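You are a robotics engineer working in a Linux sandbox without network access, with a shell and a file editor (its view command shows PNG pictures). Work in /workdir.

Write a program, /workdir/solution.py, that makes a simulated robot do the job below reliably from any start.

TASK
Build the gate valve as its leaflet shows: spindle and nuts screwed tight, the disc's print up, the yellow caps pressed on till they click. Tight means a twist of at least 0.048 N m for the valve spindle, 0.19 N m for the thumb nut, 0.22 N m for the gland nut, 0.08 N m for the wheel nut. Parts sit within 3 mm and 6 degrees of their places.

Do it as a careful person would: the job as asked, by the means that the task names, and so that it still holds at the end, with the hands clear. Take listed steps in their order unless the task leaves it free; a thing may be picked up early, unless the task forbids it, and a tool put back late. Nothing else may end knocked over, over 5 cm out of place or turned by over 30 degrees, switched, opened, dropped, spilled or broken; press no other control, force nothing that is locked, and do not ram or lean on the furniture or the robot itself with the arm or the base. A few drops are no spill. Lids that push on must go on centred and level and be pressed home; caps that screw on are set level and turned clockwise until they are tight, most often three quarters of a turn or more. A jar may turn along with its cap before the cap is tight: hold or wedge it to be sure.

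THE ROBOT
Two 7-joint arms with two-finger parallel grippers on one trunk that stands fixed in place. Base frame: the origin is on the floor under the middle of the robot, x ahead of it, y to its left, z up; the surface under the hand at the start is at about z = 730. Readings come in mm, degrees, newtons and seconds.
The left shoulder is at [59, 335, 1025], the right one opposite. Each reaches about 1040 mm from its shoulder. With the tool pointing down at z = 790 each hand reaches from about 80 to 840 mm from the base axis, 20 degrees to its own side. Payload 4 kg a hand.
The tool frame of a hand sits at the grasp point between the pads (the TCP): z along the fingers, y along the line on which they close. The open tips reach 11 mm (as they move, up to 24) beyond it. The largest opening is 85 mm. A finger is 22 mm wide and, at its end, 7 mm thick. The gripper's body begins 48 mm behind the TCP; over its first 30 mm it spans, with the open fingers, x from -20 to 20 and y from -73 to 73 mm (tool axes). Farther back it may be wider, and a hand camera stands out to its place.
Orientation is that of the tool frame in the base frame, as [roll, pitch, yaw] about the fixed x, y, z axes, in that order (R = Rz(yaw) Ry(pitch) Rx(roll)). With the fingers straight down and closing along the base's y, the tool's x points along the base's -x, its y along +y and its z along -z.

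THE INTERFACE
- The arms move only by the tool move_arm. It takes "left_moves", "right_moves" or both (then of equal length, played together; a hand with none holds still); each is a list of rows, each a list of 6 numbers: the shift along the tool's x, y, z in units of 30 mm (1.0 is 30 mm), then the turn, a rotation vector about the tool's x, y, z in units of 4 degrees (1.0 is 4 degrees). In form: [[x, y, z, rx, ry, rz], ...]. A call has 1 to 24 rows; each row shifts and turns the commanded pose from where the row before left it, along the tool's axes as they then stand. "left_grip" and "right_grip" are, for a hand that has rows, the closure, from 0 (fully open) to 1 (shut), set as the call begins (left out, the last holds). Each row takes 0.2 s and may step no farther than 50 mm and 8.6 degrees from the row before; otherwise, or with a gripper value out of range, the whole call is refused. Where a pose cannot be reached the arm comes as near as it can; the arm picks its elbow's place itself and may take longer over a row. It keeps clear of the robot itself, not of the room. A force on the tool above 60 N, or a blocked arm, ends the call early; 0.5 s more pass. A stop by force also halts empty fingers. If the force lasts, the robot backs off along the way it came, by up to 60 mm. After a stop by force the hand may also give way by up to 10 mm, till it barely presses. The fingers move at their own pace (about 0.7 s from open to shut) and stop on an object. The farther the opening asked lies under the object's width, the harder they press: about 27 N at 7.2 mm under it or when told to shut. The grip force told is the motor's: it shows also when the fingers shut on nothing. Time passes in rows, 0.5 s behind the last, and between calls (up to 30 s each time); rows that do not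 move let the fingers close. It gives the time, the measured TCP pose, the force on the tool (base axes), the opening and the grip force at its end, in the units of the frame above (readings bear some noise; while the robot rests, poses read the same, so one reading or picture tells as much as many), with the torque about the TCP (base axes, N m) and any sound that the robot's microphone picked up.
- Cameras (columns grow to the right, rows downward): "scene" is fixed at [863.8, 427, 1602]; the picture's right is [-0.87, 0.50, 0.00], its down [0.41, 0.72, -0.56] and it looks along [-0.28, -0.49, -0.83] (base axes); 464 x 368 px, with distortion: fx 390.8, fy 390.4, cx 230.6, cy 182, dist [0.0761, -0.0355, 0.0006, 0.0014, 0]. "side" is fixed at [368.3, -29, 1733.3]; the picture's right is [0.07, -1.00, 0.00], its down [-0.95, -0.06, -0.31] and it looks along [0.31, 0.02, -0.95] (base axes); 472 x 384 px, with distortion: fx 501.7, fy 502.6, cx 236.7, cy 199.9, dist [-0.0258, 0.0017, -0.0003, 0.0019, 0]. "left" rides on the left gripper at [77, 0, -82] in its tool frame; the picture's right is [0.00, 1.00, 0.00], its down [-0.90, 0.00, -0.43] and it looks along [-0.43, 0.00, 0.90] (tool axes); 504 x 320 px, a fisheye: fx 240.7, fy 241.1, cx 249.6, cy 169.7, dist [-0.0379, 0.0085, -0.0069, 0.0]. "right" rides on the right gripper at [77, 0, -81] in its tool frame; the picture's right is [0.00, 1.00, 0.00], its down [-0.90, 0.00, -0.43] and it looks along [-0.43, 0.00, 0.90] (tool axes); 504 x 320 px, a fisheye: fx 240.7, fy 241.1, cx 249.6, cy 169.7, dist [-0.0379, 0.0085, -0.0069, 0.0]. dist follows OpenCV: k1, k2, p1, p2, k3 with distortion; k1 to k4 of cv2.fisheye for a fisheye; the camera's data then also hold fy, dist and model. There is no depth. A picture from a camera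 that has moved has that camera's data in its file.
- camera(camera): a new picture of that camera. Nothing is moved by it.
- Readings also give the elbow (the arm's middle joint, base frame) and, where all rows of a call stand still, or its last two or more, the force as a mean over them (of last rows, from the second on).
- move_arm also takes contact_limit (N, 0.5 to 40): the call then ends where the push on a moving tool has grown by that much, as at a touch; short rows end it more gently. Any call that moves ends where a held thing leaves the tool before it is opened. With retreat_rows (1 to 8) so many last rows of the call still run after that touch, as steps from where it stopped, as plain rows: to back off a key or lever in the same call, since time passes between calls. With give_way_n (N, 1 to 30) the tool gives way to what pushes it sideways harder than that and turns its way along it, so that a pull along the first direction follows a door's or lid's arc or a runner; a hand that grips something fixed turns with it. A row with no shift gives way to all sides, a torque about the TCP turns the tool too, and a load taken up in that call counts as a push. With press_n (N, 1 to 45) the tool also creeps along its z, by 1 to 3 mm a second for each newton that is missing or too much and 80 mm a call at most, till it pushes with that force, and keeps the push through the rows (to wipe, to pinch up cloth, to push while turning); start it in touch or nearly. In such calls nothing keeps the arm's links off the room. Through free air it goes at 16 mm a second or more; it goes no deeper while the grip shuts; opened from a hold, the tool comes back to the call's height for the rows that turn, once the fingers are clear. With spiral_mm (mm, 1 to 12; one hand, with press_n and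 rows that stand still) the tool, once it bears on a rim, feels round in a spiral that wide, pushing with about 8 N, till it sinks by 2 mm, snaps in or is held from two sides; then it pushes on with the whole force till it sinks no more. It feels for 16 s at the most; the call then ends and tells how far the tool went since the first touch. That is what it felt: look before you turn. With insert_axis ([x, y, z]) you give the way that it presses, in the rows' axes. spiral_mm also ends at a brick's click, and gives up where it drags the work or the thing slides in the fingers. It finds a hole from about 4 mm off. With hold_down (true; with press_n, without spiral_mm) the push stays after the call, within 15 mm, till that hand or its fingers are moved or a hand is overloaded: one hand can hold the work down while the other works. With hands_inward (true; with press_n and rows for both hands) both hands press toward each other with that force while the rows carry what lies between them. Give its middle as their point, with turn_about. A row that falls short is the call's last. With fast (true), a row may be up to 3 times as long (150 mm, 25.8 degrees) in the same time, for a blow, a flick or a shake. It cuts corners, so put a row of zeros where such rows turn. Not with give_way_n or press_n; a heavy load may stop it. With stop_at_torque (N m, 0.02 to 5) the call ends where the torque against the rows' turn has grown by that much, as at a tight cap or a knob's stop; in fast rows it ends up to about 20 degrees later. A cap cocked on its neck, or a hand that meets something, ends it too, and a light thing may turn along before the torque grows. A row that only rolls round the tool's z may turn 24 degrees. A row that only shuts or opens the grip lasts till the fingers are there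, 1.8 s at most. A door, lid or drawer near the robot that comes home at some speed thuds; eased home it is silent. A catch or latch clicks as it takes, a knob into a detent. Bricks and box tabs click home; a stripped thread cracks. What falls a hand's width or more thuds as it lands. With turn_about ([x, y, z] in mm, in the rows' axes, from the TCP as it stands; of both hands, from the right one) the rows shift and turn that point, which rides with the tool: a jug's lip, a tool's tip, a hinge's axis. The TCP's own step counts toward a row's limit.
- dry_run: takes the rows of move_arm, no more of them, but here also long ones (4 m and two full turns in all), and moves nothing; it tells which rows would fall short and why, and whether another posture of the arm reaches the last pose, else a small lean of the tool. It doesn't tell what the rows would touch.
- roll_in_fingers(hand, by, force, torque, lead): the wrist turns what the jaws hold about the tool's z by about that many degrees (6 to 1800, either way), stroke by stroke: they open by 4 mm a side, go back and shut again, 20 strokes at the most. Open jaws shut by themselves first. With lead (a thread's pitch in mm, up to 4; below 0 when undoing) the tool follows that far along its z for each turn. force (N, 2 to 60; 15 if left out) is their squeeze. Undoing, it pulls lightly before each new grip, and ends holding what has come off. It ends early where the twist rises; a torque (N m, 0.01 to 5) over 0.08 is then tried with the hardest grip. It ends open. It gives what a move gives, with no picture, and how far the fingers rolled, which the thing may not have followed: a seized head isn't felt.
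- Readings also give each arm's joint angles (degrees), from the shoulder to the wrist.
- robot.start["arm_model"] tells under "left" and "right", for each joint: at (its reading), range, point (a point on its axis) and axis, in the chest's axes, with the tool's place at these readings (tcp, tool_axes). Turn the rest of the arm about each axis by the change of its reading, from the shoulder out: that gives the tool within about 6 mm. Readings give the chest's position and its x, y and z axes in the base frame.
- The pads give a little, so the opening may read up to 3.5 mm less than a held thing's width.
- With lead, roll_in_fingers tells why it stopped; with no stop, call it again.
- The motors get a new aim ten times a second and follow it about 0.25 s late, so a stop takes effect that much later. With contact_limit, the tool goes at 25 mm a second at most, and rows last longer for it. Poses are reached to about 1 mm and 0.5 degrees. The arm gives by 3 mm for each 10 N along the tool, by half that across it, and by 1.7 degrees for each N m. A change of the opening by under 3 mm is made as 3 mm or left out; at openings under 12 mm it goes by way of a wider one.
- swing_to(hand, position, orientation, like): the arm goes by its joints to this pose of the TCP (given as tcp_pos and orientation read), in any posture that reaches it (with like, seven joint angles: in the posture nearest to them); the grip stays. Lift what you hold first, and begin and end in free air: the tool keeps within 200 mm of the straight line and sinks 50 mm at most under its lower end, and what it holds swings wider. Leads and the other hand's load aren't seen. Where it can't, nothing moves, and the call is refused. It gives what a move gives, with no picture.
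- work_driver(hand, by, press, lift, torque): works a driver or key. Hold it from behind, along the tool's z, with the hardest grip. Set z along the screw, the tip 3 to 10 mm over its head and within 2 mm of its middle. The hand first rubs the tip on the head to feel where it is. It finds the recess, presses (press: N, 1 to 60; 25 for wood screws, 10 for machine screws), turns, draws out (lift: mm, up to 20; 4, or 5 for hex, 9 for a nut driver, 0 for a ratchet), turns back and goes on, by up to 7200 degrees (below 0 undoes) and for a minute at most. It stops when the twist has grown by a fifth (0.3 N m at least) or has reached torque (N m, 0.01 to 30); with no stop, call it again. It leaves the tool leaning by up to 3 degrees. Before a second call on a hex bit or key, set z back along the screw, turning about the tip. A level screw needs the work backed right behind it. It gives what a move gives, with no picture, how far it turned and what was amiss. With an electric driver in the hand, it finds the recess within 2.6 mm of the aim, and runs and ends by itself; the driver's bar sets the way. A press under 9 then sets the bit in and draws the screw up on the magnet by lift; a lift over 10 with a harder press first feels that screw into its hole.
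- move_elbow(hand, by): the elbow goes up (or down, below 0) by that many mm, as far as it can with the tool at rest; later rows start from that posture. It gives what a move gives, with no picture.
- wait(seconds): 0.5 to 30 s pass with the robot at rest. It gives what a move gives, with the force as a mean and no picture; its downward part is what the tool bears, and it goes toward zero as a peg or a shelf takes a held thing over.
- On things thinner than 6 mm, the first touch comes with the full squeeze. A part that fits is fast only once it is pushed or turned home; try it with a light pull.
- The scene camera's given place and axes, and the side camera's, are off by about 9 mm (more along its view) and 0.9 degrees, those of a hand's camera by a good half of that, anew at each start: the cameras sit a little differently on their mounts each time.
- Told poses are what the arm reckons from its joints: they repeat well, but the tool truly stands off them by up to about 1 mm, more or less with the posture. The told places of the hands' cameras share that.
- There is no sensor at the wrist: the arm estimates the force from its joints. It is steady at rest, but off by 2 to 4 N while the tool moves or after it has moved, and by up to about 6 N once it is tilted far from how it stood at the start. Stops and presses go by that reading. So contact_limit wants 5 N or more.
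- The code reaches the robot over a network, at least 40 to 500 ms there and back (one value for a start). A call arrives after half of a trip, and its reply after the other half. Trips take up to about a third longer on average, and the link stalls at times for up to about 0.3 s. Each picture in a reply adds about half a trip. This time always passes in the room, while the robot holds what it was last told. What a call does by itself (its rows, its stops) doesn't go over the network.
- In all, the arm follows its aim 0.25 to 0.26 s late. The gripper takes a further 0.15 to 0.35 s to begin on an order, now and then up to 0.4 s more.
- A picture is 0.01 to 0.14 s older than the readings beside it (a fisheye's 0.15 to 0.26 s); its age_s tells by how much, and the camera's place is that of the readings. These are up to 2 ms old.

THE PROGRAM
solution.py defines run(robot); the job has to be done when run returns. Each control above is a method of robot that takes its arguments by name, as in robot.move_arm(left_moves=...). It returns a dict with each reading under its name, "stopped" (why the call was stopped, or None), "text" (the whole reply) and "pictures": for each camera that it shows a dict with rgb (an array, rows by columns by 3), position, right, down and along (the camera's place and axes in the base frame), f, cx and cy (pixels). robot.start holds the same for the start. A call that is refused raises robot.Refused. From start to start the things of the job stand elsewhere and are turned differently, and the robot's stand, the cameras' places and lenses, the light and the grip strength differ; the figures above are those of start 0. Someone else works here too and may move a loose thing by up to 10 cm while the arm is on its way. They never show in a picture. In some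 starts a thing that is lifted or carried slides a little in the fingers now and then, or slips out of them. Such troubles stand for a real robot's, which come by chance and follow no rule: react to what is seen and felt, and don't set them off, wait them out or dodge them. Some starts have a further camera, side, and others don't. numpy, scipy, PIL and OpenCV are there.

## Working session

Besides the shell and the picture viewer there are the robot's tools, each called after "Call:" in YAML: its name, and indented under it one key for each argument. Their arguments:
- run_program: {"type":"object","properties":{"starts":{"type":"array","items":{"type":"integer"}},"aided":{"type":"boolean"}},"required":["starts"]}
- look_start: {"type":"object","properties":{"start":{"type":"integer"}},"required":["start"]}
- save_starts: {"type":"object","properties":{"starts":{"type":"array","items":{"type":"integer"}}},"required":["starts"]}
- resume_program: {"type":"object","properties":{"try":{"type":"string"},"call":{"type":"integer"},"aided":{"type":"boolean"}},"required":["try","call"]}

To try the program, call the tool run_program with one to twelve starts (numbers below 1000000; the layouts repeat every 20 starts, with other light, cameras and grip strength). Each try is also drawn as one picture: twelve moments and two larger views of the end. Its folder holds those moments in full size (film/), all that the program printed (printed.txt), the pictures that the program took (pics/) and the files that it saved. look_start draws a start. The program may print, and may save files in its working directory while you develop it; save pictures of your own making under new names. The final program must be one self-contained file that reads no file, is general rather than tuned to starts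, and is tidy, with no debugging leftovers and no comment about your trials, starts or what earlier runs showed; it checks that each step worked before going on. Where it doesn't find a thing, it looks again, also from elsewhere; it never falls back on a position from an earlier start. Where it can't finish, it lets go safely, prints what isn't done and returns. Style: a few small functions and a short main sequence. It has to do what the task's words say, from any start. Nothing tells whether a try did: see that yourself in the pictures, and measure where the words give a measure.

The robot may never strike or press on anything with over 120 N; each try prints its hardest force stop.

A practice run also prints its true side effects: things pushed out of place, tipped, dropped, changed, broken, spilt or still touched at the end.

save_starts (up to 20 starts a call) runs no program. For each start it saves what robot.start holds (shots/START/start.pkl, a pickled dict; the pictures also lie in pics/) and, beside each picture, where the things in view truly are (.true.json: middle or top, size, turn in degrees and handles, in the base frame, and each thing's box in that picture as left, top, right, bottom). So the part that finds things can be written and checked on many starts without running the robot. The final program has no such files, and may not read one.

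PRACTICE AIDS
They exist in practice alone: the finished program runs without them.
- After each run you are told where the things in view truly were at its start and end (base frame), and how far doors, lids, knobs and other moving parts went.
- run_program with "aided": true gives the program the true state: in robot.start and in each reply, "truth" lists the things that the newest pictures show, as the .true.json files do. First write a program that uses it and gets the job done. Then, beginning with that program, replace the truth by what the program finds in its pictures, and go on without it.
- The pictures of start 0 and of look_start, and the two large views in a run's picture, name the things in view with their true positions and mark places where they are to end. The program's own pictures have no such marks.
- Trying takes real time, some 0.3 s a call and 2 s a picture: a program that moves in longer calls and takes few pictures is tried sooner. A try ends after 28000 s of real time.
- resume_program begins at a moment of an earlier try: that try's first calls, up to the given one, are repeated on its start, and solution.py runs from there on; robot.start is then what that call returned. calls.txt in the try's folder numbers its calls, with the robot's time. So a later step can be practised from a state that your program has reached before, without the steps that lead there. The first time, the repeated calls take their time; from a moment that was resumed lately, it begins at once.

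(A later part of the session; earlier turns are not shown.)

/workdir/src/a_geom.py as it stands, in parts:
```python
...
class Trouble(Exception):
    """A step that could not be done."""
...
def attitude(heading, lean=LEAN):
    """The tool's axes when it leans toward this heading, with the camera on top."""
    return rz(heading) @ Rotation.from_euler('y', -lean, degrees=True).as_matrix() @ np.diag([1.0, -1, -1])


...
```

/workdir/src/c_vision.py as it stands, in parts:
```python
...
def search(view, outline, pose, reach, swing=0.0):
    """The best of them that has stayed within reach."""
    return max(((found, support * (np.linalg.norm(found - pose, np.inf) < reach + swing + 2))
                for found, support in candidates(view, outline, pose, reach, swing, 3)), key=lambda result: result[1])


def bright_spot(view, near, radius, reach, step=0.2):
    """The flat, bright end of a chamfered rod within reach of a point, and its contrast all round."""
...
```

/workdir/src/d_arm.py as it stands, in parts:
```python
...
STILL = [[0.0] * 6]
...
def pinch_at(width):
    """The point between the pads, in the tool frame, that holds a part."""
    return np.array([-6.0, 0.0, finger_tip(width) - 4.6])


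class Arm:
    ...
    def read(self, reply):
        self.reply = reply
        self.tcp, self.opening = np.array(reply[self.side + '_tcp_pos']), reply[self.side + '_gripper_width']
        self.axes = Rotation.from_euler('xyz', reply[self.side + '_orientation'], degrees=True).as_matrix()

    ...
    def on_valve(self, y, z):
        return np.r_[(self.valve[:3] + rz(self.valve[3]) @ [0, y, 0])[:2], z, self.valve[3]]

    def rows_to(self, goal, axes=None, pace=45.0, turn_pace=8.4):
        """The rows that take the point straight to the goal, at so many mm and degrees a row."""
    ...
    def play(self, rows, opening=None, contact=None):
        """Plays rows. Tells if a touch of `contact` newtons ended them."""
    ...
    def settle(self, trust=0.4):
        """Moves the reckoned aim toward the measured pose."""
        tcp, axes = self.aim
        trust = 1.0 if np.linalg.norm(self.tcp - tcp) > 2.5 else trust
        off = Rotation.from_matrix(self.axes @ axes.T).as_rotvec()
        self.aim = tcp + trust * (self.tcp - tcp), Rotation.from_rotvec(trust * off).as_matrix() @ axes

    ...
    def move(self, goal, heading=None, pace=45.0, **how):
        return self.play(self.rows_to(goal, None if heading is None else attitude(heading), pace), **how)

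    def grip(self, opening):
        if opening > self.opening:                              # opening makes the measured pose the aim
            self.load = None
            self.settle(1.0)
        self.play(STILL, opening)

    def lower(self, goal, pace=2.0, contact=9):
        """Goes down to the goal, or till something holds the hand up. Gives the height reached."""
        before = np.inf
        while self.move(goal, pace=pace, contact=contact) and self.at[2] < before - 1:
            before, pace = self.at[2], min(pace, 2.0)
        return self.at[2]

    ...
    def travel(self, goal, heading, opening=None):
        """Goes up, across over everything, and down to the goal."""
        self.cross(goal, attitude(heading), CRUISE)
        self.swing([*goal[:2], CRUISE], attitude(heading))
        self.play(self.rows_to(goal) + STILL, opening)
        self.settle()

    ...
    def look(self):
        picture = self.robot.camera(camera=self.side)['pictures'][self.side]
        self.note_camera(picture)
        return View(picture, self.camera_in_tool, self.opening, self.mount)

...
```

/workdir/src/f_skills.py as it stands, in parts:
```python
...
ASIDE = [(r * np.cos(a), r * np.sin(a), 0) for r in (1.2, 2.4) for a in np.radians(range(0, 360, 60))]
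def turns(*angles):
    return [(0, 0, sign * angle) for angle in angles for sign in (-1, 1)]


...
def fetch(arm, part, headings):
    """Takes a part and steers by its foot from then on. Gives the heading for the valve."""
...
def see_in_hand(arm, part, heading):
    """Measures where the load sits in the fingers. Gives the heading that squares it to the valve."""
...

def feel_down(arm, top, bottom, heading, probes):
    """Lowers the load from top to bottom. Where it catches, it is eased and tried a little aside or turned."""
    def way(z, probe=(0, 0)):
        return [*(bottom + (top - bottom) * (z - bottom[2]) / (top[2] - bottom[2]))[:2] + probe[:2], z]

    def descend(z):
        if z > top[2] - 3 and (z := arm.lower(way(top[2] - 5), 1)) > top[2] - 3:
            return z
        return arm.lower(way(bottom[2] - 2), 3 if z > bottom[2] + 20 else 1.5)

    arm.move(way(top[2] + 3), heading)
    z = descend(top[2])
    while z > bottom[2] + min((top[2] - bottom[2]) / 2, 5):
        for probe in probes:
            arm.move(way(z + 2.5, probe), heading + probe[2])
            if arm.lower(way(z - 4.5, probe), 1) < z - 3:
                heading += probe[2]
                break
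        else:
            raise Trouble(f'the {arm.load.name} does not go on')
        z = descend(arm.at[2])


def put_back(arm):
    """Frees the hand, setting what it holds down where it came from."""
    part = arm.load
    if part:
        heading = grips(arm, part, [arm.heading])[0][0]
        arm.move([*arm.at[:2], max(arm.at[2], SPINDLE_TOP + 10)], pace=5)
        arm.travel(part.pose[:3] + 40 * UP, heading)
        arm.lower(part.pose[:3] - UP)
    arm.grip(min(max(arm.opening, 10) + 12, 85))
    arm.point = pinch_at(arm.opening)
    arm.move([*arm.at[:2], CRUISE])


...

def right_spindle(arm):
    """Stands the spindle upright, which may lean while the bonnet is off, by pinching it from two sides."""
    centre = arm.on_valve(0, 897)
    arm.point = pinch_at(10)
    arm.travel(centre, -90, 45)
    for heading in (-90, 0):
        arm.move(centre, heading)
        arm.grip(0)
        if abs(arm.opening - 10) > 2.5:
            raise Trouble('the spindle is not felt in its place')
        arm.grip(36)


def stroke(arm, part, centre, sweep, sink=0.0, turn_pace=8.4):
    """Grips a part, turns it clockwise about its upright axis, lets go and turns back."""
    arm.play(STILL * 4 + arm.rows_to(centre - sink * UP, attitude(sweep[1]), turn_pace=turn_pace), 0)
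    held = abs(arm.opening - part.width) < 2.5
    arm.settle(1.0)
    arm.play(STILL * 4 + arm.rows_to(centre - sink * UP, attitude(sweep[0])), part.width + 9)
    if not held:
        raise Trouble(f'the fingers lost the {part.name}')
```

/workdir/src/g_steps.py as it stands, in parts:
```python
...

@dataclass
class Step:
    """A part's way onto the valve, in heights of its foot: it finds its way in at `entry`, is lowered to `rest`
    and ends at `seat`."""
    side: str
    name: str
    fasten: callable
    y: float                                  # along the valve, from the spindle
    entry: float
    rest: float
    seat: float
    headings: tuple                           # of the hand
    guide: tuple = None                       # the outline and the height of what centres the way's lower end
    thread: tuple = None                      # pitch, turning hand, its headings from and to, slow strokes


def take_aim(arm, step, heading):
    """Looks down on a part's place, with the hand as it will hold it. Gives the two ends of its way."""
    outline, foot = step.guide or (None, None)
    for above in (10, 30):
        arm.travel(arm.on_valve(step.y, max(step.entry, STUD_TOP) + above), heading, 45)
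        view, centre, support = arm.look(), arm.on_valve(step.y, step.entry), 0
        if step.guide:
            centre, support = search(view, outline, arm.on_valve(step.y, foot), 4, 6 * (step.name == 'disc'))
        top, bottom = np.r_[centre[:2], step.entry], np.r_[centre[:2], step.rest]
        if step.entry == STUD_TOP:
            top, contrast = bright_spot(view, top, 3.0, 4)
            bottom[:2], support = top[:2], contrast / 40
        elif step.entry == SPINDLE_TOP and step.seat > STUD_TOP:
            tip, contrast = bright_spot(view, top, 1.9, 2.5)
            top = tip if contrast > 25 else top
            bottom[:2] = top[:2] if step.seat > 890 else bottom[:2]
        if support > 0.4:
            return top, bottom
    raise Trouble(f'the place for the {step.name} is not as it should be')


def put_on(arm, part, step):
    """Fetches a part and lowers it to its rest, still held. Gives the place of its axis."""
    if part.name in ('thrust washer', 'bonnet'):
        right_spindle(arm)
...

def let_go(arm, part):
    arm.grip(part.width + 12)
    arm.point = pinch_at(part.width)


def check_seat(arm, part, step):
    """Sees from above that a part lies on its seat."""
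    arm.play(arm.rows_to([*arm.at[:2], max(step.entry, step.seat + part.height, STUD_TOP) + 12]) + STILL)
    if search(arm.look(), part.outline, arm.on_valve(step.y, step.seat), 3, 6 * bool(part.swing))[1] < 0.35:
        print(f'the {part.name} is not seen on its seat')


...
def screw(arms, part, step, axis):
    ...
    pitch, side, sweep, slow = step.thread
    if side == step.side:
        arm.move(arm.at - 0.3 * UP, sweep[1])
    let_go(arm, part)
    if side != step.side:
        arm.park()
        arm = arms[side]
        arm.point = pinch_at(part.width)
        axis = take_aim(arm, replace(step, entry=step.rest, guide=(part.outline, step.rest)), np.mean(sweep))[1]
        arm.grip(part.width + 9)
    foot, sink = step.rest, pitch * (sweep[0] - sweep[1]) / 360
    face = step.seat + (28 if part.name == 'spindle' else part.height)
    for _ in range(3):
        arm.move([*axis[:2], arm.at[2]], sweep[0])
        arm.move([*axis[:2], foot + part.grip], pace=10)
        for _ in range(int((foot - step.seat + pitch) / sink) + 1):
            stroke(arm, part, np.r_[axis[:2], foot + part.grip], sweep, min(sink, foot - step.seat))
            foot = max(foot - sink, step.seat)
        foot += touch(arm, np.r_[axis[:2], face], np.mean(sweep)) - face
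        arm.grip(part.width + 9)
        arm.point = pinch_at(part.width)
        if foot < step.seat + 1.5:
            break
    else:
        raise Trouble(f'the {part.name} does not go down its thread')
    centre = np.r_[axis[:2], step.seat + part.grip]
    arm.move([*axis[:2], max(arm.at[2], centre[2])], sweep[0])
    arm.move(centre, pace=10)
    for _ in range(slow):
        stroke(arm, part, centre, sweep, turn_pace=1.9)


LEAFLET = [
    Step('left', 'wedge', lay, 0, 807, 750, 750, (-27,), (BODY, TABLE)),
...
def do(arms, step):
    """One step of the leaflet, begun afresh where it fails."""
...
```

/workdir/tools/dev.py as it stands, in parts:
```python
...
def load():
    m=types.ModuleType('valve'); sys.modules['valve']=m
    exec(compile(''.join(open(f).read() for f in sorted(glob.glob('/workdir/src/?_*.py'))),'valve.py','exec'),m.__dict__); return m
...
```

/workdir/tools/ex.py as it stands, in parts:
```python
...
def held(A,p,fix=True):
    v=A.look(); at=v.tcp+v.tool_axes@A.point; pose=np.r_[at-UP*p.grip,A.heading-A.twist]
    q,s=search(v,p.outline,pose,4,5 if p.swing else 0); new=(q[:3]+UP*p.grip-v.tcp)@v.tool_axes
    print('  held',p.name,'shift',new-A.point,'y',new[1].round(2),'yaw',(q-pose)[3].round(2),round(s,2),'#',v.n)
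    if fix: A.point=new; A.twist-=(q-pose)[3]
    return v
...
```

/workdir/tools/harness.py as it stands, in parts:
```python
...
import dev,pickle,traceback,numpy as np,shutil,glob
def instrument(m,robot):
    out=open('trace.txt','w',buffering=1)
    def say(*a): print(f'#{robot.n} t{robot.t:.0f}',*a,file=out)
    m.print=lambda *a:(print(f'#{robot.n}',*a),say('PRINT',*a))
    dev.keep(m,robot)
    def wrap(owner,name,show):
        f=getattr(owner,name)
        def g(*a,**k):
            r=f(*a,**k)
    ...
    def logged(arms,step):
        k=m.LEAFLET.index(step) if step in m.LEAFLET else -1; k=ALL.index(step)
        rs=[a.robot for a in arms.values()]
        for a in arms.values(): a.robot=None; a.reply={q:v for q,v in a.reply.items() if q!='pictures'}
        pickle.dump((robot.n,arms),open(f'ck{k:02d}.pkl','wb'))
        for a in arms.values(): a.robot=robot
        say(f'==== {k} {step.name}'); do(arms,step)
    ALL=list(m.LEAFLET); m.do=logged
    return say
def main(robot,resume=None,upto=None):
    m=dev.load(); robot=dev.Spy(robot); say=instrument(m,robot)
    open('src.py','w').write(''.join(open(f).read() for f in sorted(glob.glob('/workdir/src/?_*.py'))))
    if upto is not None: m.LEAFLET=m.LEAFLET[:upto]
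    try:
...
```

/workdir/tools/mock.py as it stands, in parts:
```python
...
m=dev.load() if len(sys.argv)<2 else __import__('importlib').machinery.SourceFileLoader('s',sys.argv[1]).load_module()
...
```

```bash
cd /workdir && cat tools/dev.py tools/mock.py tools/tr.py tools/sh.py tools/tips.py; ls runs | tail -30; ls view | head -50; nproc; free -g
```

```text
"""development harness: loads the sources, logs calls, keeps pictures and checkpoints"""
import sys,pickle,time,glob,os,types
import numpy as np
def load():
    m=types.ModuleType('valve'); sys.modules['valve']=m
    exec(compile(''.join(open(f).read() for f in sorted(glob.glob('/workdir/src/?_*.py'))),'valve.py','exec'),m.__dict__); return m
np.set_printoptions(suppress=True,precision=2,linewidth=170)
def odd(r): return [l[:230] for l in r['text'].split('\n') if l and not l.startswith(('left','right','chest','time','force stops','stops so far'))]
class Spy:
    def __init__(s,robot,n0=0): s.r=robot; s.start=robot.start; s.Refused=robot.Refused; s.n=n0; s.t=robot.start.get('time_s',0); s.log=open('log.txt','w',buffering=1); s.truth=None
    def __getattr__(s,k):
        if k.startswith('__'): raise AttributeError(k)
        f=getattr(s.r,k)
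        def call(**a):
            try: r=f(**a)
            except s.Refused as e: s.n+=1; print(s.n,'REFUSED',k,str(e)[:200]); raise
            s.n+=1; s.t=r.get('time_s',s.t)
            if 'truth' in r: s.truth=r['truth']
            h=a.get('hand') or ('left' if 'left_moves' in a else 'right')
            if k!='camera':
                g=lambda q,n=1:' '.join(f'{v:.{n}f}' for v in r[h+'_'+q])
                opt={q:(round(v,2) if isinstance(v,float) else v) for q,v in a.items() if q not in('left_moves','right_moves','hand','position','orientation','like','insert_axis')}
                print(s.n,f"t{s.t:.1f}",k,h,len(a.get(h+'_moves',[])),opt,'p',g('tcp_pos'),'o',g('orientation'),'F',g('force'),'T',g('torque',2),'w',r[h+'_gripper_width'],'g',r[h+'_gripper_force'],'q',g('joint angles',0),*odd(r),file=s.log)
            else: print(s.n,'camera',a['camera'],file=s.log)
            return r
        return call
def keep(m,robot):
    """saves every view as v###.pkl"""
    look=m.Arm.look
    def spy(arm):
        v=look(arm); v.n=robot.n; pickle.dump(dict(pic=v.lens,cit=arm.camera_in_tool,w=arm.opening,mount=arm.mount,side=arm.side),open(f'v{robot.n:04d}.pkl','wb')); return v
    m.Arm.look=spy
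def view(m,path,mount=None):
    d=pickle.load(open(path,'rb')); return m.View(d['pic'],d['cit'],d['w'],d['mount'] if mount is None else mount)
def overlay(v,outs,s=2,at=None,half=60,mask=False,text=None):
    import cv2
    im=v.rgb.astype(np.uint8).copy()
    if mask: im[v.clear==0]=im[v.clear==0]//2+np.array([0,0,90],np.uint8)
    im=cv2.resize(im,None,fx=s,fy=s,interpolation=cv2.INTER_CUBIC)
    for o in outs:
        for u in v.project(o[:,:3]): cv2.circle(im,(int((u[0]+.5)*s),int((u[1]+.5)*s)),1,(0,255,0),-1)
    if at is not None:
        u=v.project(np.array([at[:3]],float))[0]; im=cv2.getRectSubPix(im,(2*half*s,2*half*s),(float((u[0]+.5)*s),float((u[1]+.5)*s)))
    if text: cv2.putText(im,text,(2,12),0,0.45,(255,0,255),1)
    return im
def save(ims,name='m.png',cols=None):
    from PIL import Image
    cols=cols or len(ims); h=max(i.shape[0] for i in ims); w=max(i.shape[1] for i in ims); W=np.zeros((h*((len(ims)+cols-1)//cols),w*cols,3),np.uint8)
    for k,i in enumerate(ims): W[(k//cols)*h:(k//cols)*h+i.shape[0],(k%cols)*w:(k%cols)*w+i.shape[1]]=i
    Image.fromarray(W).save('/workdir/view/'+name)
def checkpoint(robot,arms,name):
    rs=[a.robot for a in arms]
    for a in arms: a.robot=None; a.reply={k:v for k,v in a.reply.items() if k!='pictures'}
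    pickle.dump((robot.n,arms),open(f'ck_{name}.pkl','wb'))
    for a,r in zip(arms,rs): a.robot=r
    print(f'== {name}: call {robot.n} t{robot.t:.0f}')
def restore(robot,path):
    n,arms=pickle.load(open('/workdir/runs/'+path,'rb')); robot.n=n
    for a in arms: a.robot=robot
    return arms
def truth(robot,*names):
    r=robot.camera(camera='scene'); print('   truth',[(t['name'][-8:],*[int(c) for c in t['centre']],int(t['yaw']),t['tilt']) for t in r.get('truth',[]) if t['name'] in names and abs(t['centre'][0]-740)<40 and abs(t['centre'][1]+20)<90])
def st(A,tag):
    print(f"{tag} #{A.robot.n} t{A.robot.t:.0f} at{A.at} F{A.force} T{A.torque} w{A.opening}",*odd(A.reply))
"""kinematic stand-in for the robot, to catch plain mistakes and to count the time"""
import sys; sys.path.insert(0,'/workdir/tools')
import dev,pickle,numpy as np,types
from scipy.spatial.transform import Rotation as Ro
m=dev.load() if len(sys.argv)<2 else __import__('importlib').machinery.SourceFileLoader('s',sys.argv[1]).load_module()
S=pickle.load(open('/workdir/shots/0/start.pkl','rb'))
class Mock:
    class Refused(Exception): pass
    def __init__(s):
        s.start=S; s.t=0; s.n=0; s.p={h:np.array(S[h+'_tcp_pos']) for h in('left','right')}; s.R={h:Ro.from_euler('xyz',S[h+'_orientation'],degrees=True).as_matrix() for h in s.p}; s.w={h:85. for h in s.p}; s.width=10; s.pics=0
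    def rep(s):
        s.n+=1; r={'stopped':None,'text':'heard: snap','pictures':S['pictures']}
        for h in s.p: r[h+'_tcp_pos']=s.p[h].tolist(); r[h+'_orientation']=Ro.from_matrix(s.R[h]).as_euler('xyz',degrees=True).tolist(); r[h+'_gripper_width']=s.w[h]; r[h+'_force']=[0,0,0]
        return r
    def move_arm(s,**k):
        h='left' if 'left_moves' in k else 'right'; rows=k[h+'_moves']; assert 1<=len(rows)<=24
        import json; json.dumps(k)
        for r in rows:
            d=np.array(r[:3])*30; a=np.array(r[3:])*4; assert np.linalg.norm(d)<=50*(3 if k.get('fast') else 1) and np.linalg.norm(a)<=8.6*(3 if k.get('fast') else 1),(d,a)
            s.p[h]=s.p[h]+s.R[h]@d; s.R[h]=s.R[h]@Ro.from_rotvec(a,degrees=True).as_matrix(); s.t+=max(.2,np.linalg.norm(d)/25 if 'contact_limit' in k else 0)
        s.t+=.8
        if h+'_grip' in k:
            s.w[h]=85*(1-k[h+'_grip'])
            if s.w[h]==0: s.w[h]=10 if sys._getframe(3).f_code.co_name=='right_spindle' else s.width
        return s.rep()
    def swing_to(s,hand,position,orientation,like): s.p[hand]=np.array(position); s.R[hand]=Ro.from_euler('xyz',orientation,degrees=True).as_matrix(); s.t+=1.2; return s.rep()
    def camera(s,camera): s.pics+=1; s.t+=.4; return s.rep()
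r=Mock()
def look(arm):
    r.camera(arm.side); v=m.View(S['pictures'][arm.side],arm.camera_in_tool,arm.opening,arm.mount); v.tcp,v.tool_axes=arm.tcp,arm.axes; return v
m.Arm.look=look
m.search=lambda v,o,p,*a,**k:(np.array(p,float),1.0); m.candidates=lambda v,o,p,*a:[(np.array(p,float),1.0)]; m.bright_spot=lambda v,p,*a:(np.array(p[:3],float),100)
def cal(arm,views,tray,valve): arm.tray,arm.valve=tray,valve; return True
m.calibrate=cal
do=m.do
def d(arms,step):
    r.width=next(p for p in arms[step.side].parts if p.name==step.name).width; t=r.t; do(arms,step); print(step.name,round(r.t-t),end='; ')
m.do=d; m.run(r); print('\n',r.t,r.n,r.pics)
import sys,glob,pickle
# tr.py run name-part from to : truth of parts at each look
r,name=sys.argv[1:3]; a,b=(int(x) for x in sys.argv[3:5]); last=None
for f in sorted(glob.glob(f'/workdir/runs/{r}/t[0-9]*.pkl')):
    n=int(f[-8:-4])
    if a<=n<=b:
        s=[(x['name'][-7:],*[int(c) for c in x['centre']],int(x['yaw']),x['tilt']) for x in pickle.load(open(f,'rb')) if any(k in x['name'] for k in name.split(','))]
        if s and s!=last: print(n,s); last=s
# sh.py run scale half x y z cols n...   crops of saved views about a point
import dev,sys,numpy as np,glob; m=dev.load()
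run=sys.argv[1]; s=int(sys.argv[2]); half=int(sys.argv[3]); at=np.array(sys.argv[4:7],float); cols=int(sys.argv[7])
fs=[f'/workdir/runs/{run}/v{int(n):04d}.pkl' for n in sys.argv[8:]] or sorted(glob.glob(f'/workdir/runs/{run}/v*.pkl'))
dev.save([dev.overlay(dev.view(m,f),[],s,at if half else None,half,text=f[-8:-4]) for f in fs],'m.png',cols)
import sys; sys.path.insert(0,'/workdir/tools')
import dev,glob,re,pickle,numpy as np; m=dev.load()
ims=[]
for r in sys.argv[1:]:
    for l in open(f'/workdir/runs/{r}/trace.txt'):
        k=re.search(r'bright_spot v(\d+) (.*)',l)
        if k:
            n=int(k[1]); v=dev.view(m,f'/workdir/runs/{r}/v{n:04d}.pkl')
            t=pickle.load(open(f'/workdir/runs/{r}/t{n:04d}.pkl','rb')); s=[(x['centre'],x['tilt']) for x in t if x['name']=='valve spindle']
            print(r,n,k[2],s)
            ims.append(dev.overlay(v,[m.placed(m.arc(4.5,0,count=8),(740,-20,924,0))],4,(740,-20,924),32,text=r[-2:]+' '+str(n)))
dev.save(ims[:35],'m.png',7)
015_start0
016_start0
017_start0
018_start0
019_start0
020_start0
021_start0
022_start0
023_start0
024_start0
025_start0
026_start0
027_start0
028_start0
029_start0
030_start0
031_start0
032_start0
033_start0
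034_start21
034_start22
034_start23
034_start24
034_start25
035_start26
035_start27
035_start28
035_start29
035_start30
035_start43
a.png
b.png
leaflet.png
m.png
s0_left.png
s0_right.png
s0_scene.png
s0_side.png
scenes0.png
scenes1.png
2
               total        used        free      shared  buff/cache   available
Mem:               3           0           3           0           0           3
Swap:              0           0           0
```

View /workdir/start0/pics/000_side.png

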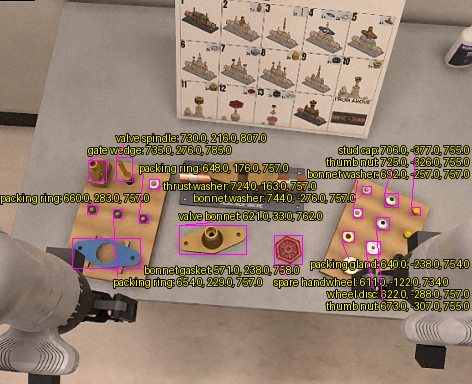

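View /workdir/view/leaflet.png

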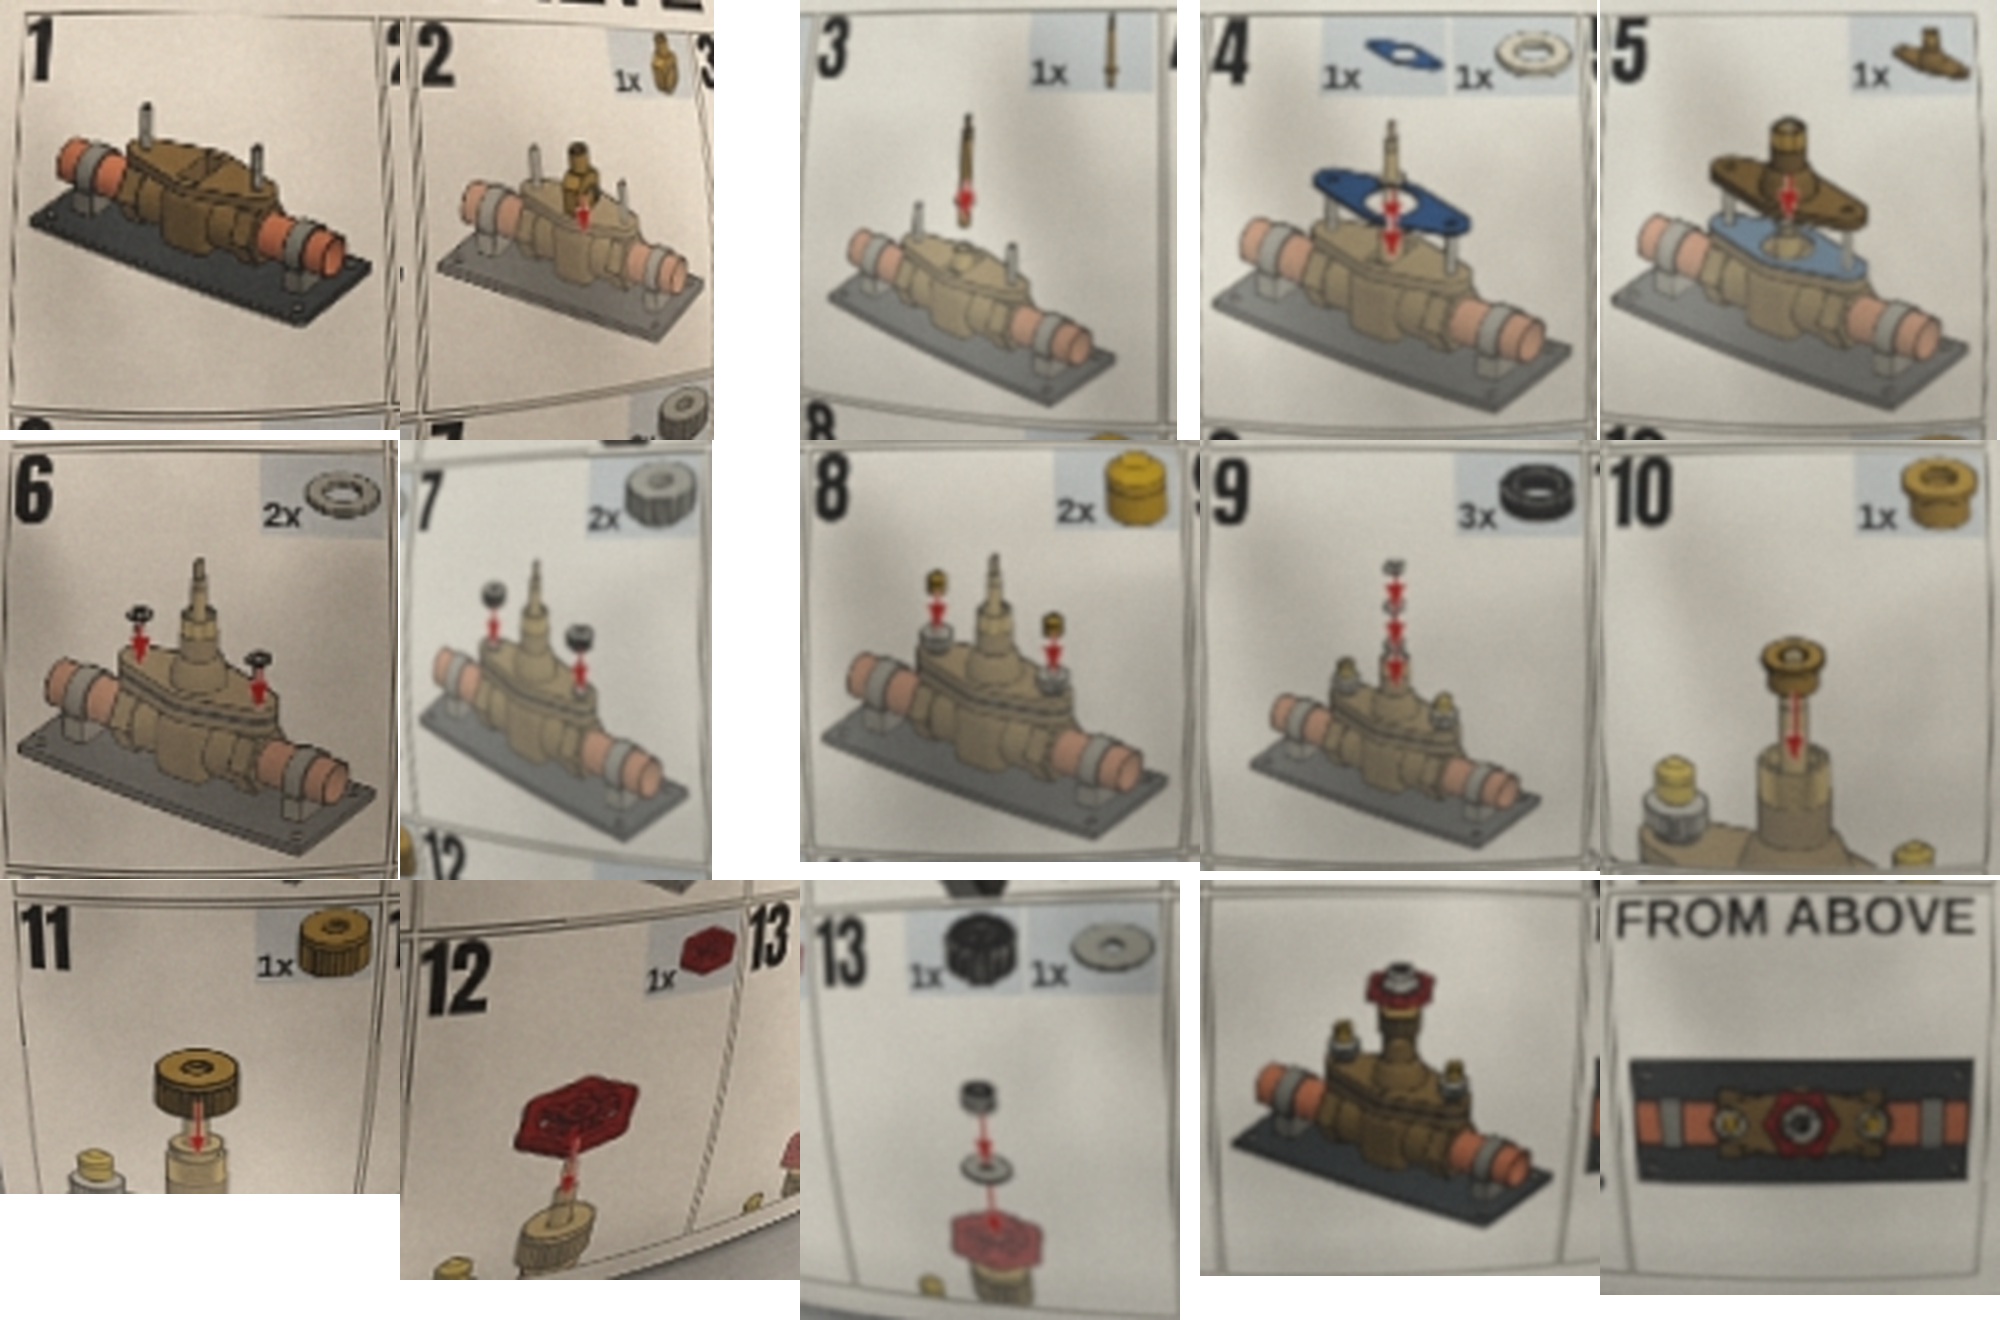

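```bash
cd /workdir && cut -c1-170 runs/035_start26/trace.txt | head -120; ls runs/035_start26 | grep -v '^[tv][0-9]'
```

```text
#10 t27 search survey v10 d[  0.38 -22.12   0.    -9.78] s0.43
#22 t50 search survey v22 d[-0.73  4.71  0.   -1.3 ] s0.41
#22 t50 calibrate True mount[ -3.1    0.83 -16.38  -0.02   0.39   0.57] tray[ 661.6  -287.35  748.    -10.1 ] valve[740.3  -20.92 730.    -0.22]
#29 t63 search survey v29 d[ 14.29 -10.22   0.    -8.48] s0.78
#41 t86 search survey v41 d[-1.31 -2.23  0.    0.7 ] s0.53
#41 t86 calibrate True mount[-3.35 -4.48  4.56 -0.14  0.    0.45] tray[677.5  257.64 748.    -8.94] valve[740.67 -20.9  730.    -0.  ]
#41 t86 ==== 0 wedge
#45 t94 search take_aim v45 d[-0.37  0.24  0.    0.  ] s0.89
#50 t105 search approach v50 d[0.33 0.11 0.   0.  ] s0.96
#55 t114 fetch wedge w18.5 h-36 point[-46.1    0.    72.07] later-27
#59 t122 search see_in_hand v59 d[-0.33 -0.37  0.    0.  ] s0.94
#61 t126 lower descend z802.4 (+0.4) xy[ 0.26 -0.57] F[-1.1  1.1 -1.2]
#62 t131 lower descend z750.0 (+2.0) xy[-0.34 -0.77] F[-1.5  2.   2. ]
#65 t134 search check_seat v65 d[-0.74 -0.62  0.    0.  ] s0.98
#65 t134 ==== 1 spindle
#69 t139 search take_aim v69 d[-0.57 -0.44  0.    0.  ] s0.98
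#74 t150 search approach v74 d[-0.04  0.05  0.    0.  ] s0.89
#79 t161 fetch spindle w10.1 h-34 point[-57.17   0.    85.52] later-25
#84 t172 lower descend z819.5 (+0.5) xy[ 0.15 -0.64] F[-1.  -0.4 -0.3]
#85 t174 lower descend z814.5 (+2.5) xy[ 0.25 -0.34] F[-2.5  0.9  4.2]
#128 t366 lower touch z833.9 (+3.1) xy[ 0.88 -1.12] F[-2.  -0.4  5.6]
#129 t367 touch -0.1 
#136 t392 ==== 2 gasket
#140 t402 search take_aim v140 d[-0.18 -0.17  0.    0.  ] s0.91
#145 t417 search approach v145 d[-0.52  0.14  0.    0.02] s1.00
#150 t426 fetch gasket w58.0 h-99 point[-7.07  0.   15.31] later-90
#154 t437 search see_in_hand v154 d[-0.28 -0.01  0.    0.18] s0.77
#156 t441 lower descend z918.6 (-0.4) xy[0.07 0.21] F[-0.8  0.3  2.1]
#159 t450 lower descend z846.6 (+11.6) xy[ 0.24 -0.92] F[-0.5  1.5  0.7] STOP
#161 t454 lower feel_down z847.4 (+5.3) xy[ 0.58 -1.13] F[-0.3  1.3  5.8]
#163 t457 lower feel_down z847.8 (+5.7) xy[-0.31 -1.47] F[-2.4  1.9  6.3]
#165 t461 lower feel_down z848.1 (+6.0) xy[ 0.6  -2.77] F[-1.8  1.2  8.5]
#167 t465 lower feel_down z848.0 (+5.9) xy[ 0.6  -2.63] F[-2.6  0.4  7. ]
#169 t468 lower feel_down z848.0 (+5.9) xy[-0.01 -1.79] F[-2.6  1.6  8.4]
#171 t471 lower feel_down z847.4 (+5.3) xy[ 0.36 -2.33] F[-1.4  1.   6.6]
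#173 t475 lower feel_down z841.1 (-1.0) xy[ 0.4  -1.77] F[-1.8  2.9 -1. ]
#174 t477 lower descend z836.2 (+1.2) xy[ 0.11 -0.61] F[-3.4  6.3  1.4]
#177 t480 search check_seat v177 d[ 0.06 -1.06  0.   -0.16] s0.91
#177 t480 ==== 3 thrust washer
#190 t504 search take_aim v190 d[ 0.45 -0.44  0.    0.  ] s0.91
#195 t514 search approach v195 d[-0.04  0.26  0.    0.  ] s1.00
#200 t523 fetch thrust washer w21.6 h-45 point[-6.67  0.   21.31] later-27
#204 t531 search see_in_hand v204 d[-0.13  0.05  0.    0.  ] s0.76
#206 t535 lower descend z918.8 (-0.2) xy[ 0.06 -0.13] F[-0.7 -0.2  0.7]
#207 t540 lower descend z857.2 (-0.8) xy[ 0.46 -0.33] F[-0.3  0.   1.8]
#210 t543 search check_seat v210 d[ 1.64 -0.39  0.    0.  ] s0.85
#210 t543 ==== 4 bonnet
#223 t571 search take_aim v223 d[ 0.66 -0.4   0.    0.  ] s0.92
#227 t577 find bonnet [587.09  13.51 730.    10.81]
#232 t587 search approach v232 d[-0.01 -0.31  0.    0.59] s0.86
#237 t595 fetch bonnet w25.5 h-16 point[-42.03  -0.    65.73] later-27
#241 t601 search see_in_hand v241 d[-0.08 -0.32  0.   -0.15] s0.70
#243 t606 lower descend z919.2 (+0.2) xy[-0.65 -0.38] F[ 0.2  0.8 -4.7]
#245 t616 lower descend z812.3 (+3.8) xy[ 2.41 -1.59] F[-1.5  1.7 -0.6]
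#248 t620 search check_seat v248 d[ 0.18 -0.45  0.    0.63] s0.96
#248 t620 ==== 5 washer 1
#255 t637 bright_spot v255 d[-1.  0.] c56
#260 t647 search approach v260 d[-0.36 -0.78  0.    0.  ] s1.00
#265 t656 fetch washer 1 w17.9 h20 point[-6.77 -0.   21.07] later-18
#269 t663 search see_in_hand v269 d[ 0.59 -0.65  0.    0.  ] s1.00
#271 t667 lower descend z841.1 (+0.1) xy[0.04 0.41] F[-2.1  0.3  0. ]
#272 t670 lower descend z828.2 (+0.2) xy[0.14 0.71] F[-1.6 -0.6  1.1]
#275 t672 search check_seat v275 d[-1.23  1.02  0.    0.  ] s0.83
#275 t672 ==== 6 washer 2
#279 t679 bright_spot v279 d[-0.4 -0.6] c58
#284 t688 search approach v284 d[-0.06 -0.76  0.    0.  ] s1.00
#289 t697 fetch washer 2 w17.9 h20 point[-7.6  0.  21. ] later45
#293 t703 search see_in_hand v293 d[ 0.23 -0.48  0.    0.  ] s0.97
#295 t708 lower descend z840.4 (-0.6) xy[0.41 0.24] F[-0.2 -0.8  0.5]
#296 t710 lower descend z827.9 (-0.1) xy[-0.12 -0.33] F[0.5 0.2 1.1]
#299 t713 search check_seat v299 d[-0.03 -1.01  0.    0.  ] s0.74
#299 t713 ==== 7 thumb nut 1
#303 t720 bright_spot v303 d[-1.2  0.8] c38
#308 t730 search approach v308 d[-0.31 -0.58  0.    0.  ] s0.81
#313 t739 fetch thumb nut 1 w24.9 h20 point[-11.41   0.    26.23] later-18
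#317 t746 search see_in_hand v317 d[ 0.09 -0.17  0.    0.  ] s0.88
#319 t750 lower descend z840.8 (-0.2) xy[0.34 0.47] F[-1.6  0.5  0.4]
#320 t753 lower descend z830.5 (+3.0) xy[ 0.47 -0.19] F[-3.5 -1.7  5. ]
#328 t769 search take_aim v328 d[ 0.24 -0.08  0.    0.  ] s0.94
#367 t938 PRINT Stopped: the fingers lost the thumb nut 1. Not done: thumb nut 1, thumb nut 2, cap 1, cap 2, packing ring 1, packing ring 2, packing ring 3, gland, gland 
calls.txt
ck00.pkl
ck01.pkl
ck02.pkl
ck03.pkl
ck04.pkl
ck05.pkl
ck06.pkl
ck07.pkl
film
film.png
log.txt
pics
printed.txt
solution.py
src.py
trace.txt
```

```bash
cd /workdir && python3 - <<'E'
import glob,json,collections
d=collections.defaultdict(set); n=collections.defaultdict(set)
for f in glob.glob('shots/*/pics/*.true.json'):
    j=json.load(open(f)); 
    for t in (j if isinstance(j,list) else j.get('things',j)):
        d[t['name']].add(t.get('tilt')); n[t['name']].add(f.split('/')[1])
for k,v in d.items(): print(k,v,len(n[k]))
print(t)
E
cat runs/035_start26/printed.txt | head -20; sed -n 328,340p runs/035_start26/log.txt | cut -c1-220
```

```text
gate wedge {2} 20
thrust washer {0} 20
bonnet gasket {0} 20
valve bonnet {0} 20
bonnet washer {0} 20
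packing ring {0} 20
packing gland {0} 20
spare handwheel {0} 20
wheel disc {0} 20
valve spindle {0} 20
thumb nut {0} 20
stud cap {0} 20
{'name': 'thumb nut', 'centre': [702.0, -248.0, 755.0], 'size': [25.0, 25.0, 14.0], 'yaw': -91.0, 'tilt': 0, 'foot_top_z': [748.0, 762.0], 'box': [96, 213, 105, 222]}
#367 Stopped: the fingers lost the thumb nut 1. Not done: thumb nut 1, thumb nut 2, cap 1, cap 2, packing ring 1, packing ring 2, packing ring 3, gland, gland nut, handwheel, disc, wheel nut.
end #372 t947
328 camera left
329 t771.4 move_arm left 1 {'left_grip': 0.6} p 735.2 39.2 875.4 o 180.0 -37.9 -50.3 F 0.9 0.7 0.2 T 0.04 -0.12 -0.17 w 34.4 g 0.1 q 0 52 -28 76 -2 24 40
330 t773.5 move_arm left 6 {} p 733.3 34.5 875.7 o 180.0 -38.0 -8.0 F -1.1 1.7 -0.6 T -0.20 -0.26 -0.18 w 34.4 g 0.1 q 43 48 25 82 -14 17 -12
331 t774.8 move_arm left 2 {} p 733.1 34.3 857.4 o 180.0 -37.9 -8.0 F -0.5 0.8 1.8 T 0.10 -0.09 0.01 w 34.4 g 0.0 q 42 50 24 82 -14 15 -12
332 t779.3 move_arm left 15 {'left_grip': 1.0} p 740.6 40.8 857.1 o 179.8 -38.0 -92.9 F -2.2 0.0 -0.1 T 0.16 -0.42 0.00 w 24.4 g 38.9 q -2 75 -48 33 9 72 80
333 t783.7 move_arm left 15 {'left_grip': 0.6} p 733.8 34.1 856.8 o 179.9 -38.2 -8.0 F -0.9 0.3 -0.8 T -0.03 -0.23 -0.14 w 34.4 g 0.1 q 42 50 23 83 -12 14 -13
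334 t788.1 move_arm left 15 {'left_grip': 1.0} p 740.5 39.9 856.3 o 180.0 -37.8 -93.3 F -3.0 0.3 -0.3 T -0.07 -0.04 -0.07 w 24.9 g 38.6 q -2 75 -50 33 11 72 79
335 t792.6 move_arm left 15 {'left_grip': 0.6} p 734.3 34.9 856.7 o 179.5 -38.0 -7.5 F 0.2 0.2 -0.3 T 0.08 -0.17 -0.03 w 33.6 g 0.1 q 41 50 22 82 -10 14 -15
336 t796.9 move_arm left 15 {'left_grip': 1.0} p 740.4 39.9 855.6 o 179.7 -38.4 -92.8 F -2.7 -2.4 0.3 T 0.04 -0.06 -0.20 w 24.9 g 38.7 q -3 76 -52 34 12 72 78
337 t801.3 move_arm left 15 {'left_grip': 0.6} p 735.7 35.7 856.8 o 180.0 -38.4 -7.9 F 0.8 0.6 -1.1 T 0.02 -0.09 -0.12 w 33.6 g 0.1 q 41 50 22 83 -8 14 -16
338 t805.7 move_arm left 15 {'left_grip': 1.0} p 740.3 38.3 856.3 o -179.9 -37.9 -93.3 F -4.7 -3.1 3.1 T 0.01 -0.11 -0.14 w 24.9 g 39.4 q -3 76 -52 34 13 72 78
339 t810.6 move_arm left 15 {'left_grip': 0.6} p 736.0 37.6 856.3 o 179.9 -38.5 -7.6 F -1.4 -0.3 -0.3 T 0.07 -0.21 0.16 w 33.6 g 0.1 q 40 50 21 83 -4 13 -20
340 t814.9 move_arm left 15 {'left_grip': 1.0} p 740.4 38.8 855.9 o -180.0 -38.4 -93.2 F -3.6 -5.7 1.3 T 0.14 -0.09 -0.17 w 24.1 g 39.1 q -3 77 -56 34 16 72 77
```

```bash
cd /workdir && python3 - <<'E'
import re
def sub(path,a,b,n=1):
    s=open(path).read(); assert s.count(a)>=1,(path,a); open(path,'w').write(s.replace(a,b) if n==0 else s.replace(a,b,n))
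d='src/d_arm.py'
sub(d,'''    def grip(self, opening):
        if opening > self.opening:                              # opening makes the measured pose the aim
            self.load = None
            self.settle(1.0)
        self.play(STILL, opening)
''','''    def trim(self, goal, heading=None):
        """Takes out the error that a free move to this goal has left."""
        self.settle(0.6)
        self.move(goal, heading)

    def grip(self, opening):
        if opening > self.opening:
            self.load = None
        self.play(STILL, opening)
''')
f='src/f_skills.py'
s=open(f).read()
a=s.index('def feel_down'); b=s.index('def put_back')
s=s[:a]+'''def feel_down(arm, way, heading, probes):
    """Lowers the load along a way: the gates where it has to find its way in, then its rest.
    Where it catches, it is eased and tried a little aside or turned."""
    def at(z, shift):
        return [np.interp(z, way[::-1, 2], way[::-1, k]) + shift[k] for k in (0, 1)] + [z]

    def ease_in(z):
        for probe in probes:
            arm.move(at(z + 2.5, probe), heading + probe[2])
            arm.trim(at(z + 2.5, probe), heading + probe[2])
            if arm.lower(at(z - 4.5, probe), 1) < z - 3:
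                return probe
        raise Trouble(f'the {arm.load.name} does not go on')

    def descend(goal, pace, slack=2.0):
        nonlocal heading, shift
        while (z := arm.lower(at(goal, shift), pace)) > goal + slack:
            shift = ease_in(z)
            heading += shift[2]

    arm.move(at(way[0, 2] + 3, (0, 0)), heading)
    for gate in way[:-1, 2]:
        shift = (0, 0)
        if arm.at[2] > gate + 5:
            descend(gate + 3, 3)
        arm.trim(at(gate + 3, shift), heading)
        descend(gate - 5, 1)
    drop = way[-2, 2] - way[-1, 2]
    descend(way[-1, 2] - 2, 3 if drop > 25 else 1.5, 2 + min(drop / 2, 5))


'''+s[b:]
a=s.index('def right_spindle'); b=s.index('def stroke')
s=s[:a]+'''def right_spindle(arm, axis):
    """Stands the spindle upright, which may lean while the bonnet is off, by pinching it from two sides."""
    centre = np.r_[axis[:2], 897]
    arm.point = pinch_at(10)
    for heading in (-90, 0):
        arm.move(centre, heading) if heading == 0 else arm.travel(centre, heading, 45)
        arm.trim(centre, heading)
        arm.grip(0)
        if abs(arm.opening - 10) > 2.5:
            raise Trouble('the spindle is not felt in its place')
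        arm.grip(36)


'''+s[b:]
s=s.replace('''    arm.settle(1.0)
    arm.play(STILL * 4 + arm.rows_to(centre - sink * UP, attitude(sweep[0]))''','''    arm.play(STILL * 4 + arm.rows_to(centre - sink * UP, attitude(sweep[0]))''')
open(f,'w').write(s)
g='src/g_steps.py'
s=open(g).read()
a=s.index('@dataclass'); b=s.index('def let_go')
s=s[:a]+'''@dataclass
class Step:
    """A part's way onto the valve, in heights of its foot: it finds its way in at each of its `gates`, is lowered
    to `rest` and ends at `seat`."""
    side: str
    name: str
    fasten: callable
    y: float                                  # along the valve, from the spindle
    gates: tuple
    rest: float
    seat: float
    headings: tuple                           # of the hand
    guide: tuple = None                       # the outline and the height of what shows its place; else a stud's end
    thread: tuple = None                      # pitch, turning hand, its headings from and to, slow strokes


def take_aim(arm, step, heading):
    """Looks down on a part's place, with the hand as it will hold it. Gives its way."""
    for above in (10, 30):
        arm.travel(arm.on_valve(step.y, max(step.gates[-1], STUD_TOP) + above), heading, 45)
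        view = arm.look()
        if step.guide:
            outline, foot = step.guide
            centre, support = search(view, outline, arm.on_valve(step.y, foot), 4, 6 * (step.name == 'disc'))
        else:
            centre, contrast = bright_spot(view, arm.on_valve(step.y, STUD_TOP), 3.0, 4)
            support = contrast / 40
        if support > 0.4:
            way = np.array([[*centre[:2], z] for z in (*step.gates, step.rest)])
            if step.y == 0 and step.seat > STUD_TOP:            # the spindle's tip has some play in the bonnet
                tip, contrast = bright_spot(view, way[0], 1.9, 2.5)
                way[:1 + (step.seat > 890), :2] = tip[:2] if contrast > 25 else centre[:2]
            return way
    raise Trouble(f'the place for the {step.name} is not as it should be')


def put_on(arm, part, step):
    """Fetches a part and lowers it to its rest, still held. Gives the place of its axis."""
    arm.point = pinch_at(part.width)
    ways = {heading: take_aim(arm, step, heading) for heading in step.headings}
    if part.name in ('thrust washer', 'bonnet'):
        right_spindle(arm, ways[step.headings[0]][0])
    heading = fetch(arm, part, step.headings)
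    way = ways[heading]
    if part.name == 'wedge':                  # it leans in its tray, and so in the fingers
        way[:, 0] -= 2.3, 0.5
    heading += arm.valve[3] * part.keyed
    arm.travel(way[0] + 8 * UP, heading)
    heading = see_in_hand(arm, part, heading)
    probes = turns(2, 4) * part.keyed + ASIDE + turns(*range(7, 47, 3)) * (part.name == 'handwheel')
    feel_down(arm, way, heading, probes)
    part.pose = None
    return arm.valve if part.name == 'spindle' else way[-1]


'''+s[b:]
s=s.replace('max(step.entry, step.seat + part.height, STUD_TOP) + 12','max(step.gates[0], step.seat + part.height, STUD_TOP) + 12')
s=s.replace('replace(step, entry=step.rest, guide=(part.outline, step.rest)), np.mean(sweep))[1]','replace(step, guide=(part.outline, step.rest)), np.mean(sweep))[-1]')
s=s.replace('''        arm.move([*axis[:2], foot + part.grip], pace=10)
''','''        arm.move([*axis[:2], foot + part.grip], pace=10)
        arm.trim([*axis[:2], foot + part.grip], sweep[0])
''')
s=s.replace('''    arm.move(centre, pace=10)
''','''    arm.move(centre, pace=10)
    arm.trim(centre, sweep[0])
''')
a=s.index('LEAFLET = ['); b=s.index('def do(')
s=s[:a]+'''ON_STUD, ON_SPINDLE = (STUD_TOP,), (SPINDLE_TOP,)
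LEAFLET = [
    Step('left', 'wedge', lay, 0, (807,), 750, 750, (-27,), (BODY, TABLE)),
    Step('left', 'spindle', screw, 0, (824,), 814, 806, (-25,), (WEDGE, 750), (2.0, 'left', (25, -80), 1)),
    Step('left', 'gasket', lay, 0, ON_STUD, 838, 807.5, (-90,), (BODY, TABLE)),
    Step('left', 'thrust washer', lay, 0, ON_SPINDLE, 860, 834, (-27,), (GASKET, 807.5)),
    Step('left', 'bonnet', lay, 0, (SPINDLE_TOP, 897.5, STUD_TOP), 810.5, 810.5, (-27,), (GASKET, 807.5)),
    Step('right', 'washer 1', lay, 54, ON_STUD, 830, 820, (-18,)),
    Step('right', 'washer 2', lay, -54, ON_STUD, 830, 820, (45,)),
    Step('right', 'thumb nut 1', screw, 54, ON_STUD, 829.5, 822, (-18,), None, (1.25, 'left', (-8, -93), 5)),
    Step('right', 'thumb nut 2', screw, -54, ON_STUD, 829.5, 822, (90,), None, (1.25, 'right', (90, 8), 5)),
    Step('right', 'cap 1', snap, 54, ON_STUD, 840, 838.5, (-18,)),
    Step('right', 'cap 2', snap, -54, ON_STUD, 840, 838.5, (45,)),
    *[Step('left', f'packing ring {k}', pack, 0, ON_SPINDLE, 879.5, 846 + 6 * k, (-27,), (NECK, 810.5)) for k in (1, 2, 3)],
    Step('right', 'gland', lay, 0, ON_SPINDLE, 870, 869.5, (20,), (NECK, 810.5)),
    Step('right', 'gland nut', screw, 0, ON_SPINDLE, 872.5, 866.5, (90,), (GLAND, 869.5), (1.5, 'right', (90, -15), 3)),
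    Step('right', 'handwheel', lay, 0, ON_SPINDLE, 899.7, 899.7, (30, 90), (GLAND_NUT, 866.5)),
    Step('right', 'disc', lay, 0, ON_SPINDLE, 915.5, 909, (20,), (WHEEL, 900)),
    Step('right', 'wheel nut', screw, 0, ON_SPINDLE, 917, 911, (90,), (DISC, 909), (1.0, 'right', (90, -15), 2))]


'''+s[b:]
open(g,'w').write(s)
h='tools/harness.py'
sub(h,'''say(f'==== {k} {step.name}'); do(arms,step)''','''say(f'==== {k} {step.name}')
        try: do(arms,step)
        except m.Trouble as e:
            if not GO_ON or k<5: raise
            m.print('FAILED',step.name,e)
            for a in arms.values():
                if not a.parked: m.put_back(a)''')
sub(h,'def instrument','GO_ON=True\ndef instrument')
E
python3 tools/mock.py; grep -n "settle" src/*.py
```

```text
wedge 41; spindle 227; gasket 39; thrust washer 54; bonnet 68; washer 1 44; washer 2 37; thumb nut 1 375; thumb nut 2 361; cap 1 48; cap 2 46; packing ring 1 49; packing ring 2 43; packing ring 3 43; gland 44; gland nut 268; handwheel 51; disc 35; wheel nut 305; 
 2251.8000000000675 948 81
src/d_arm.py:70:                    self.settle(1.0)
src/d_arm.py:75:    def settle(self, trust=0.4):
src/d_arm.py:94:        self.settle(0.6)
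src/d_arm.py:124:        self.settle()
src/d_arm.py:131:        self.settle()
```

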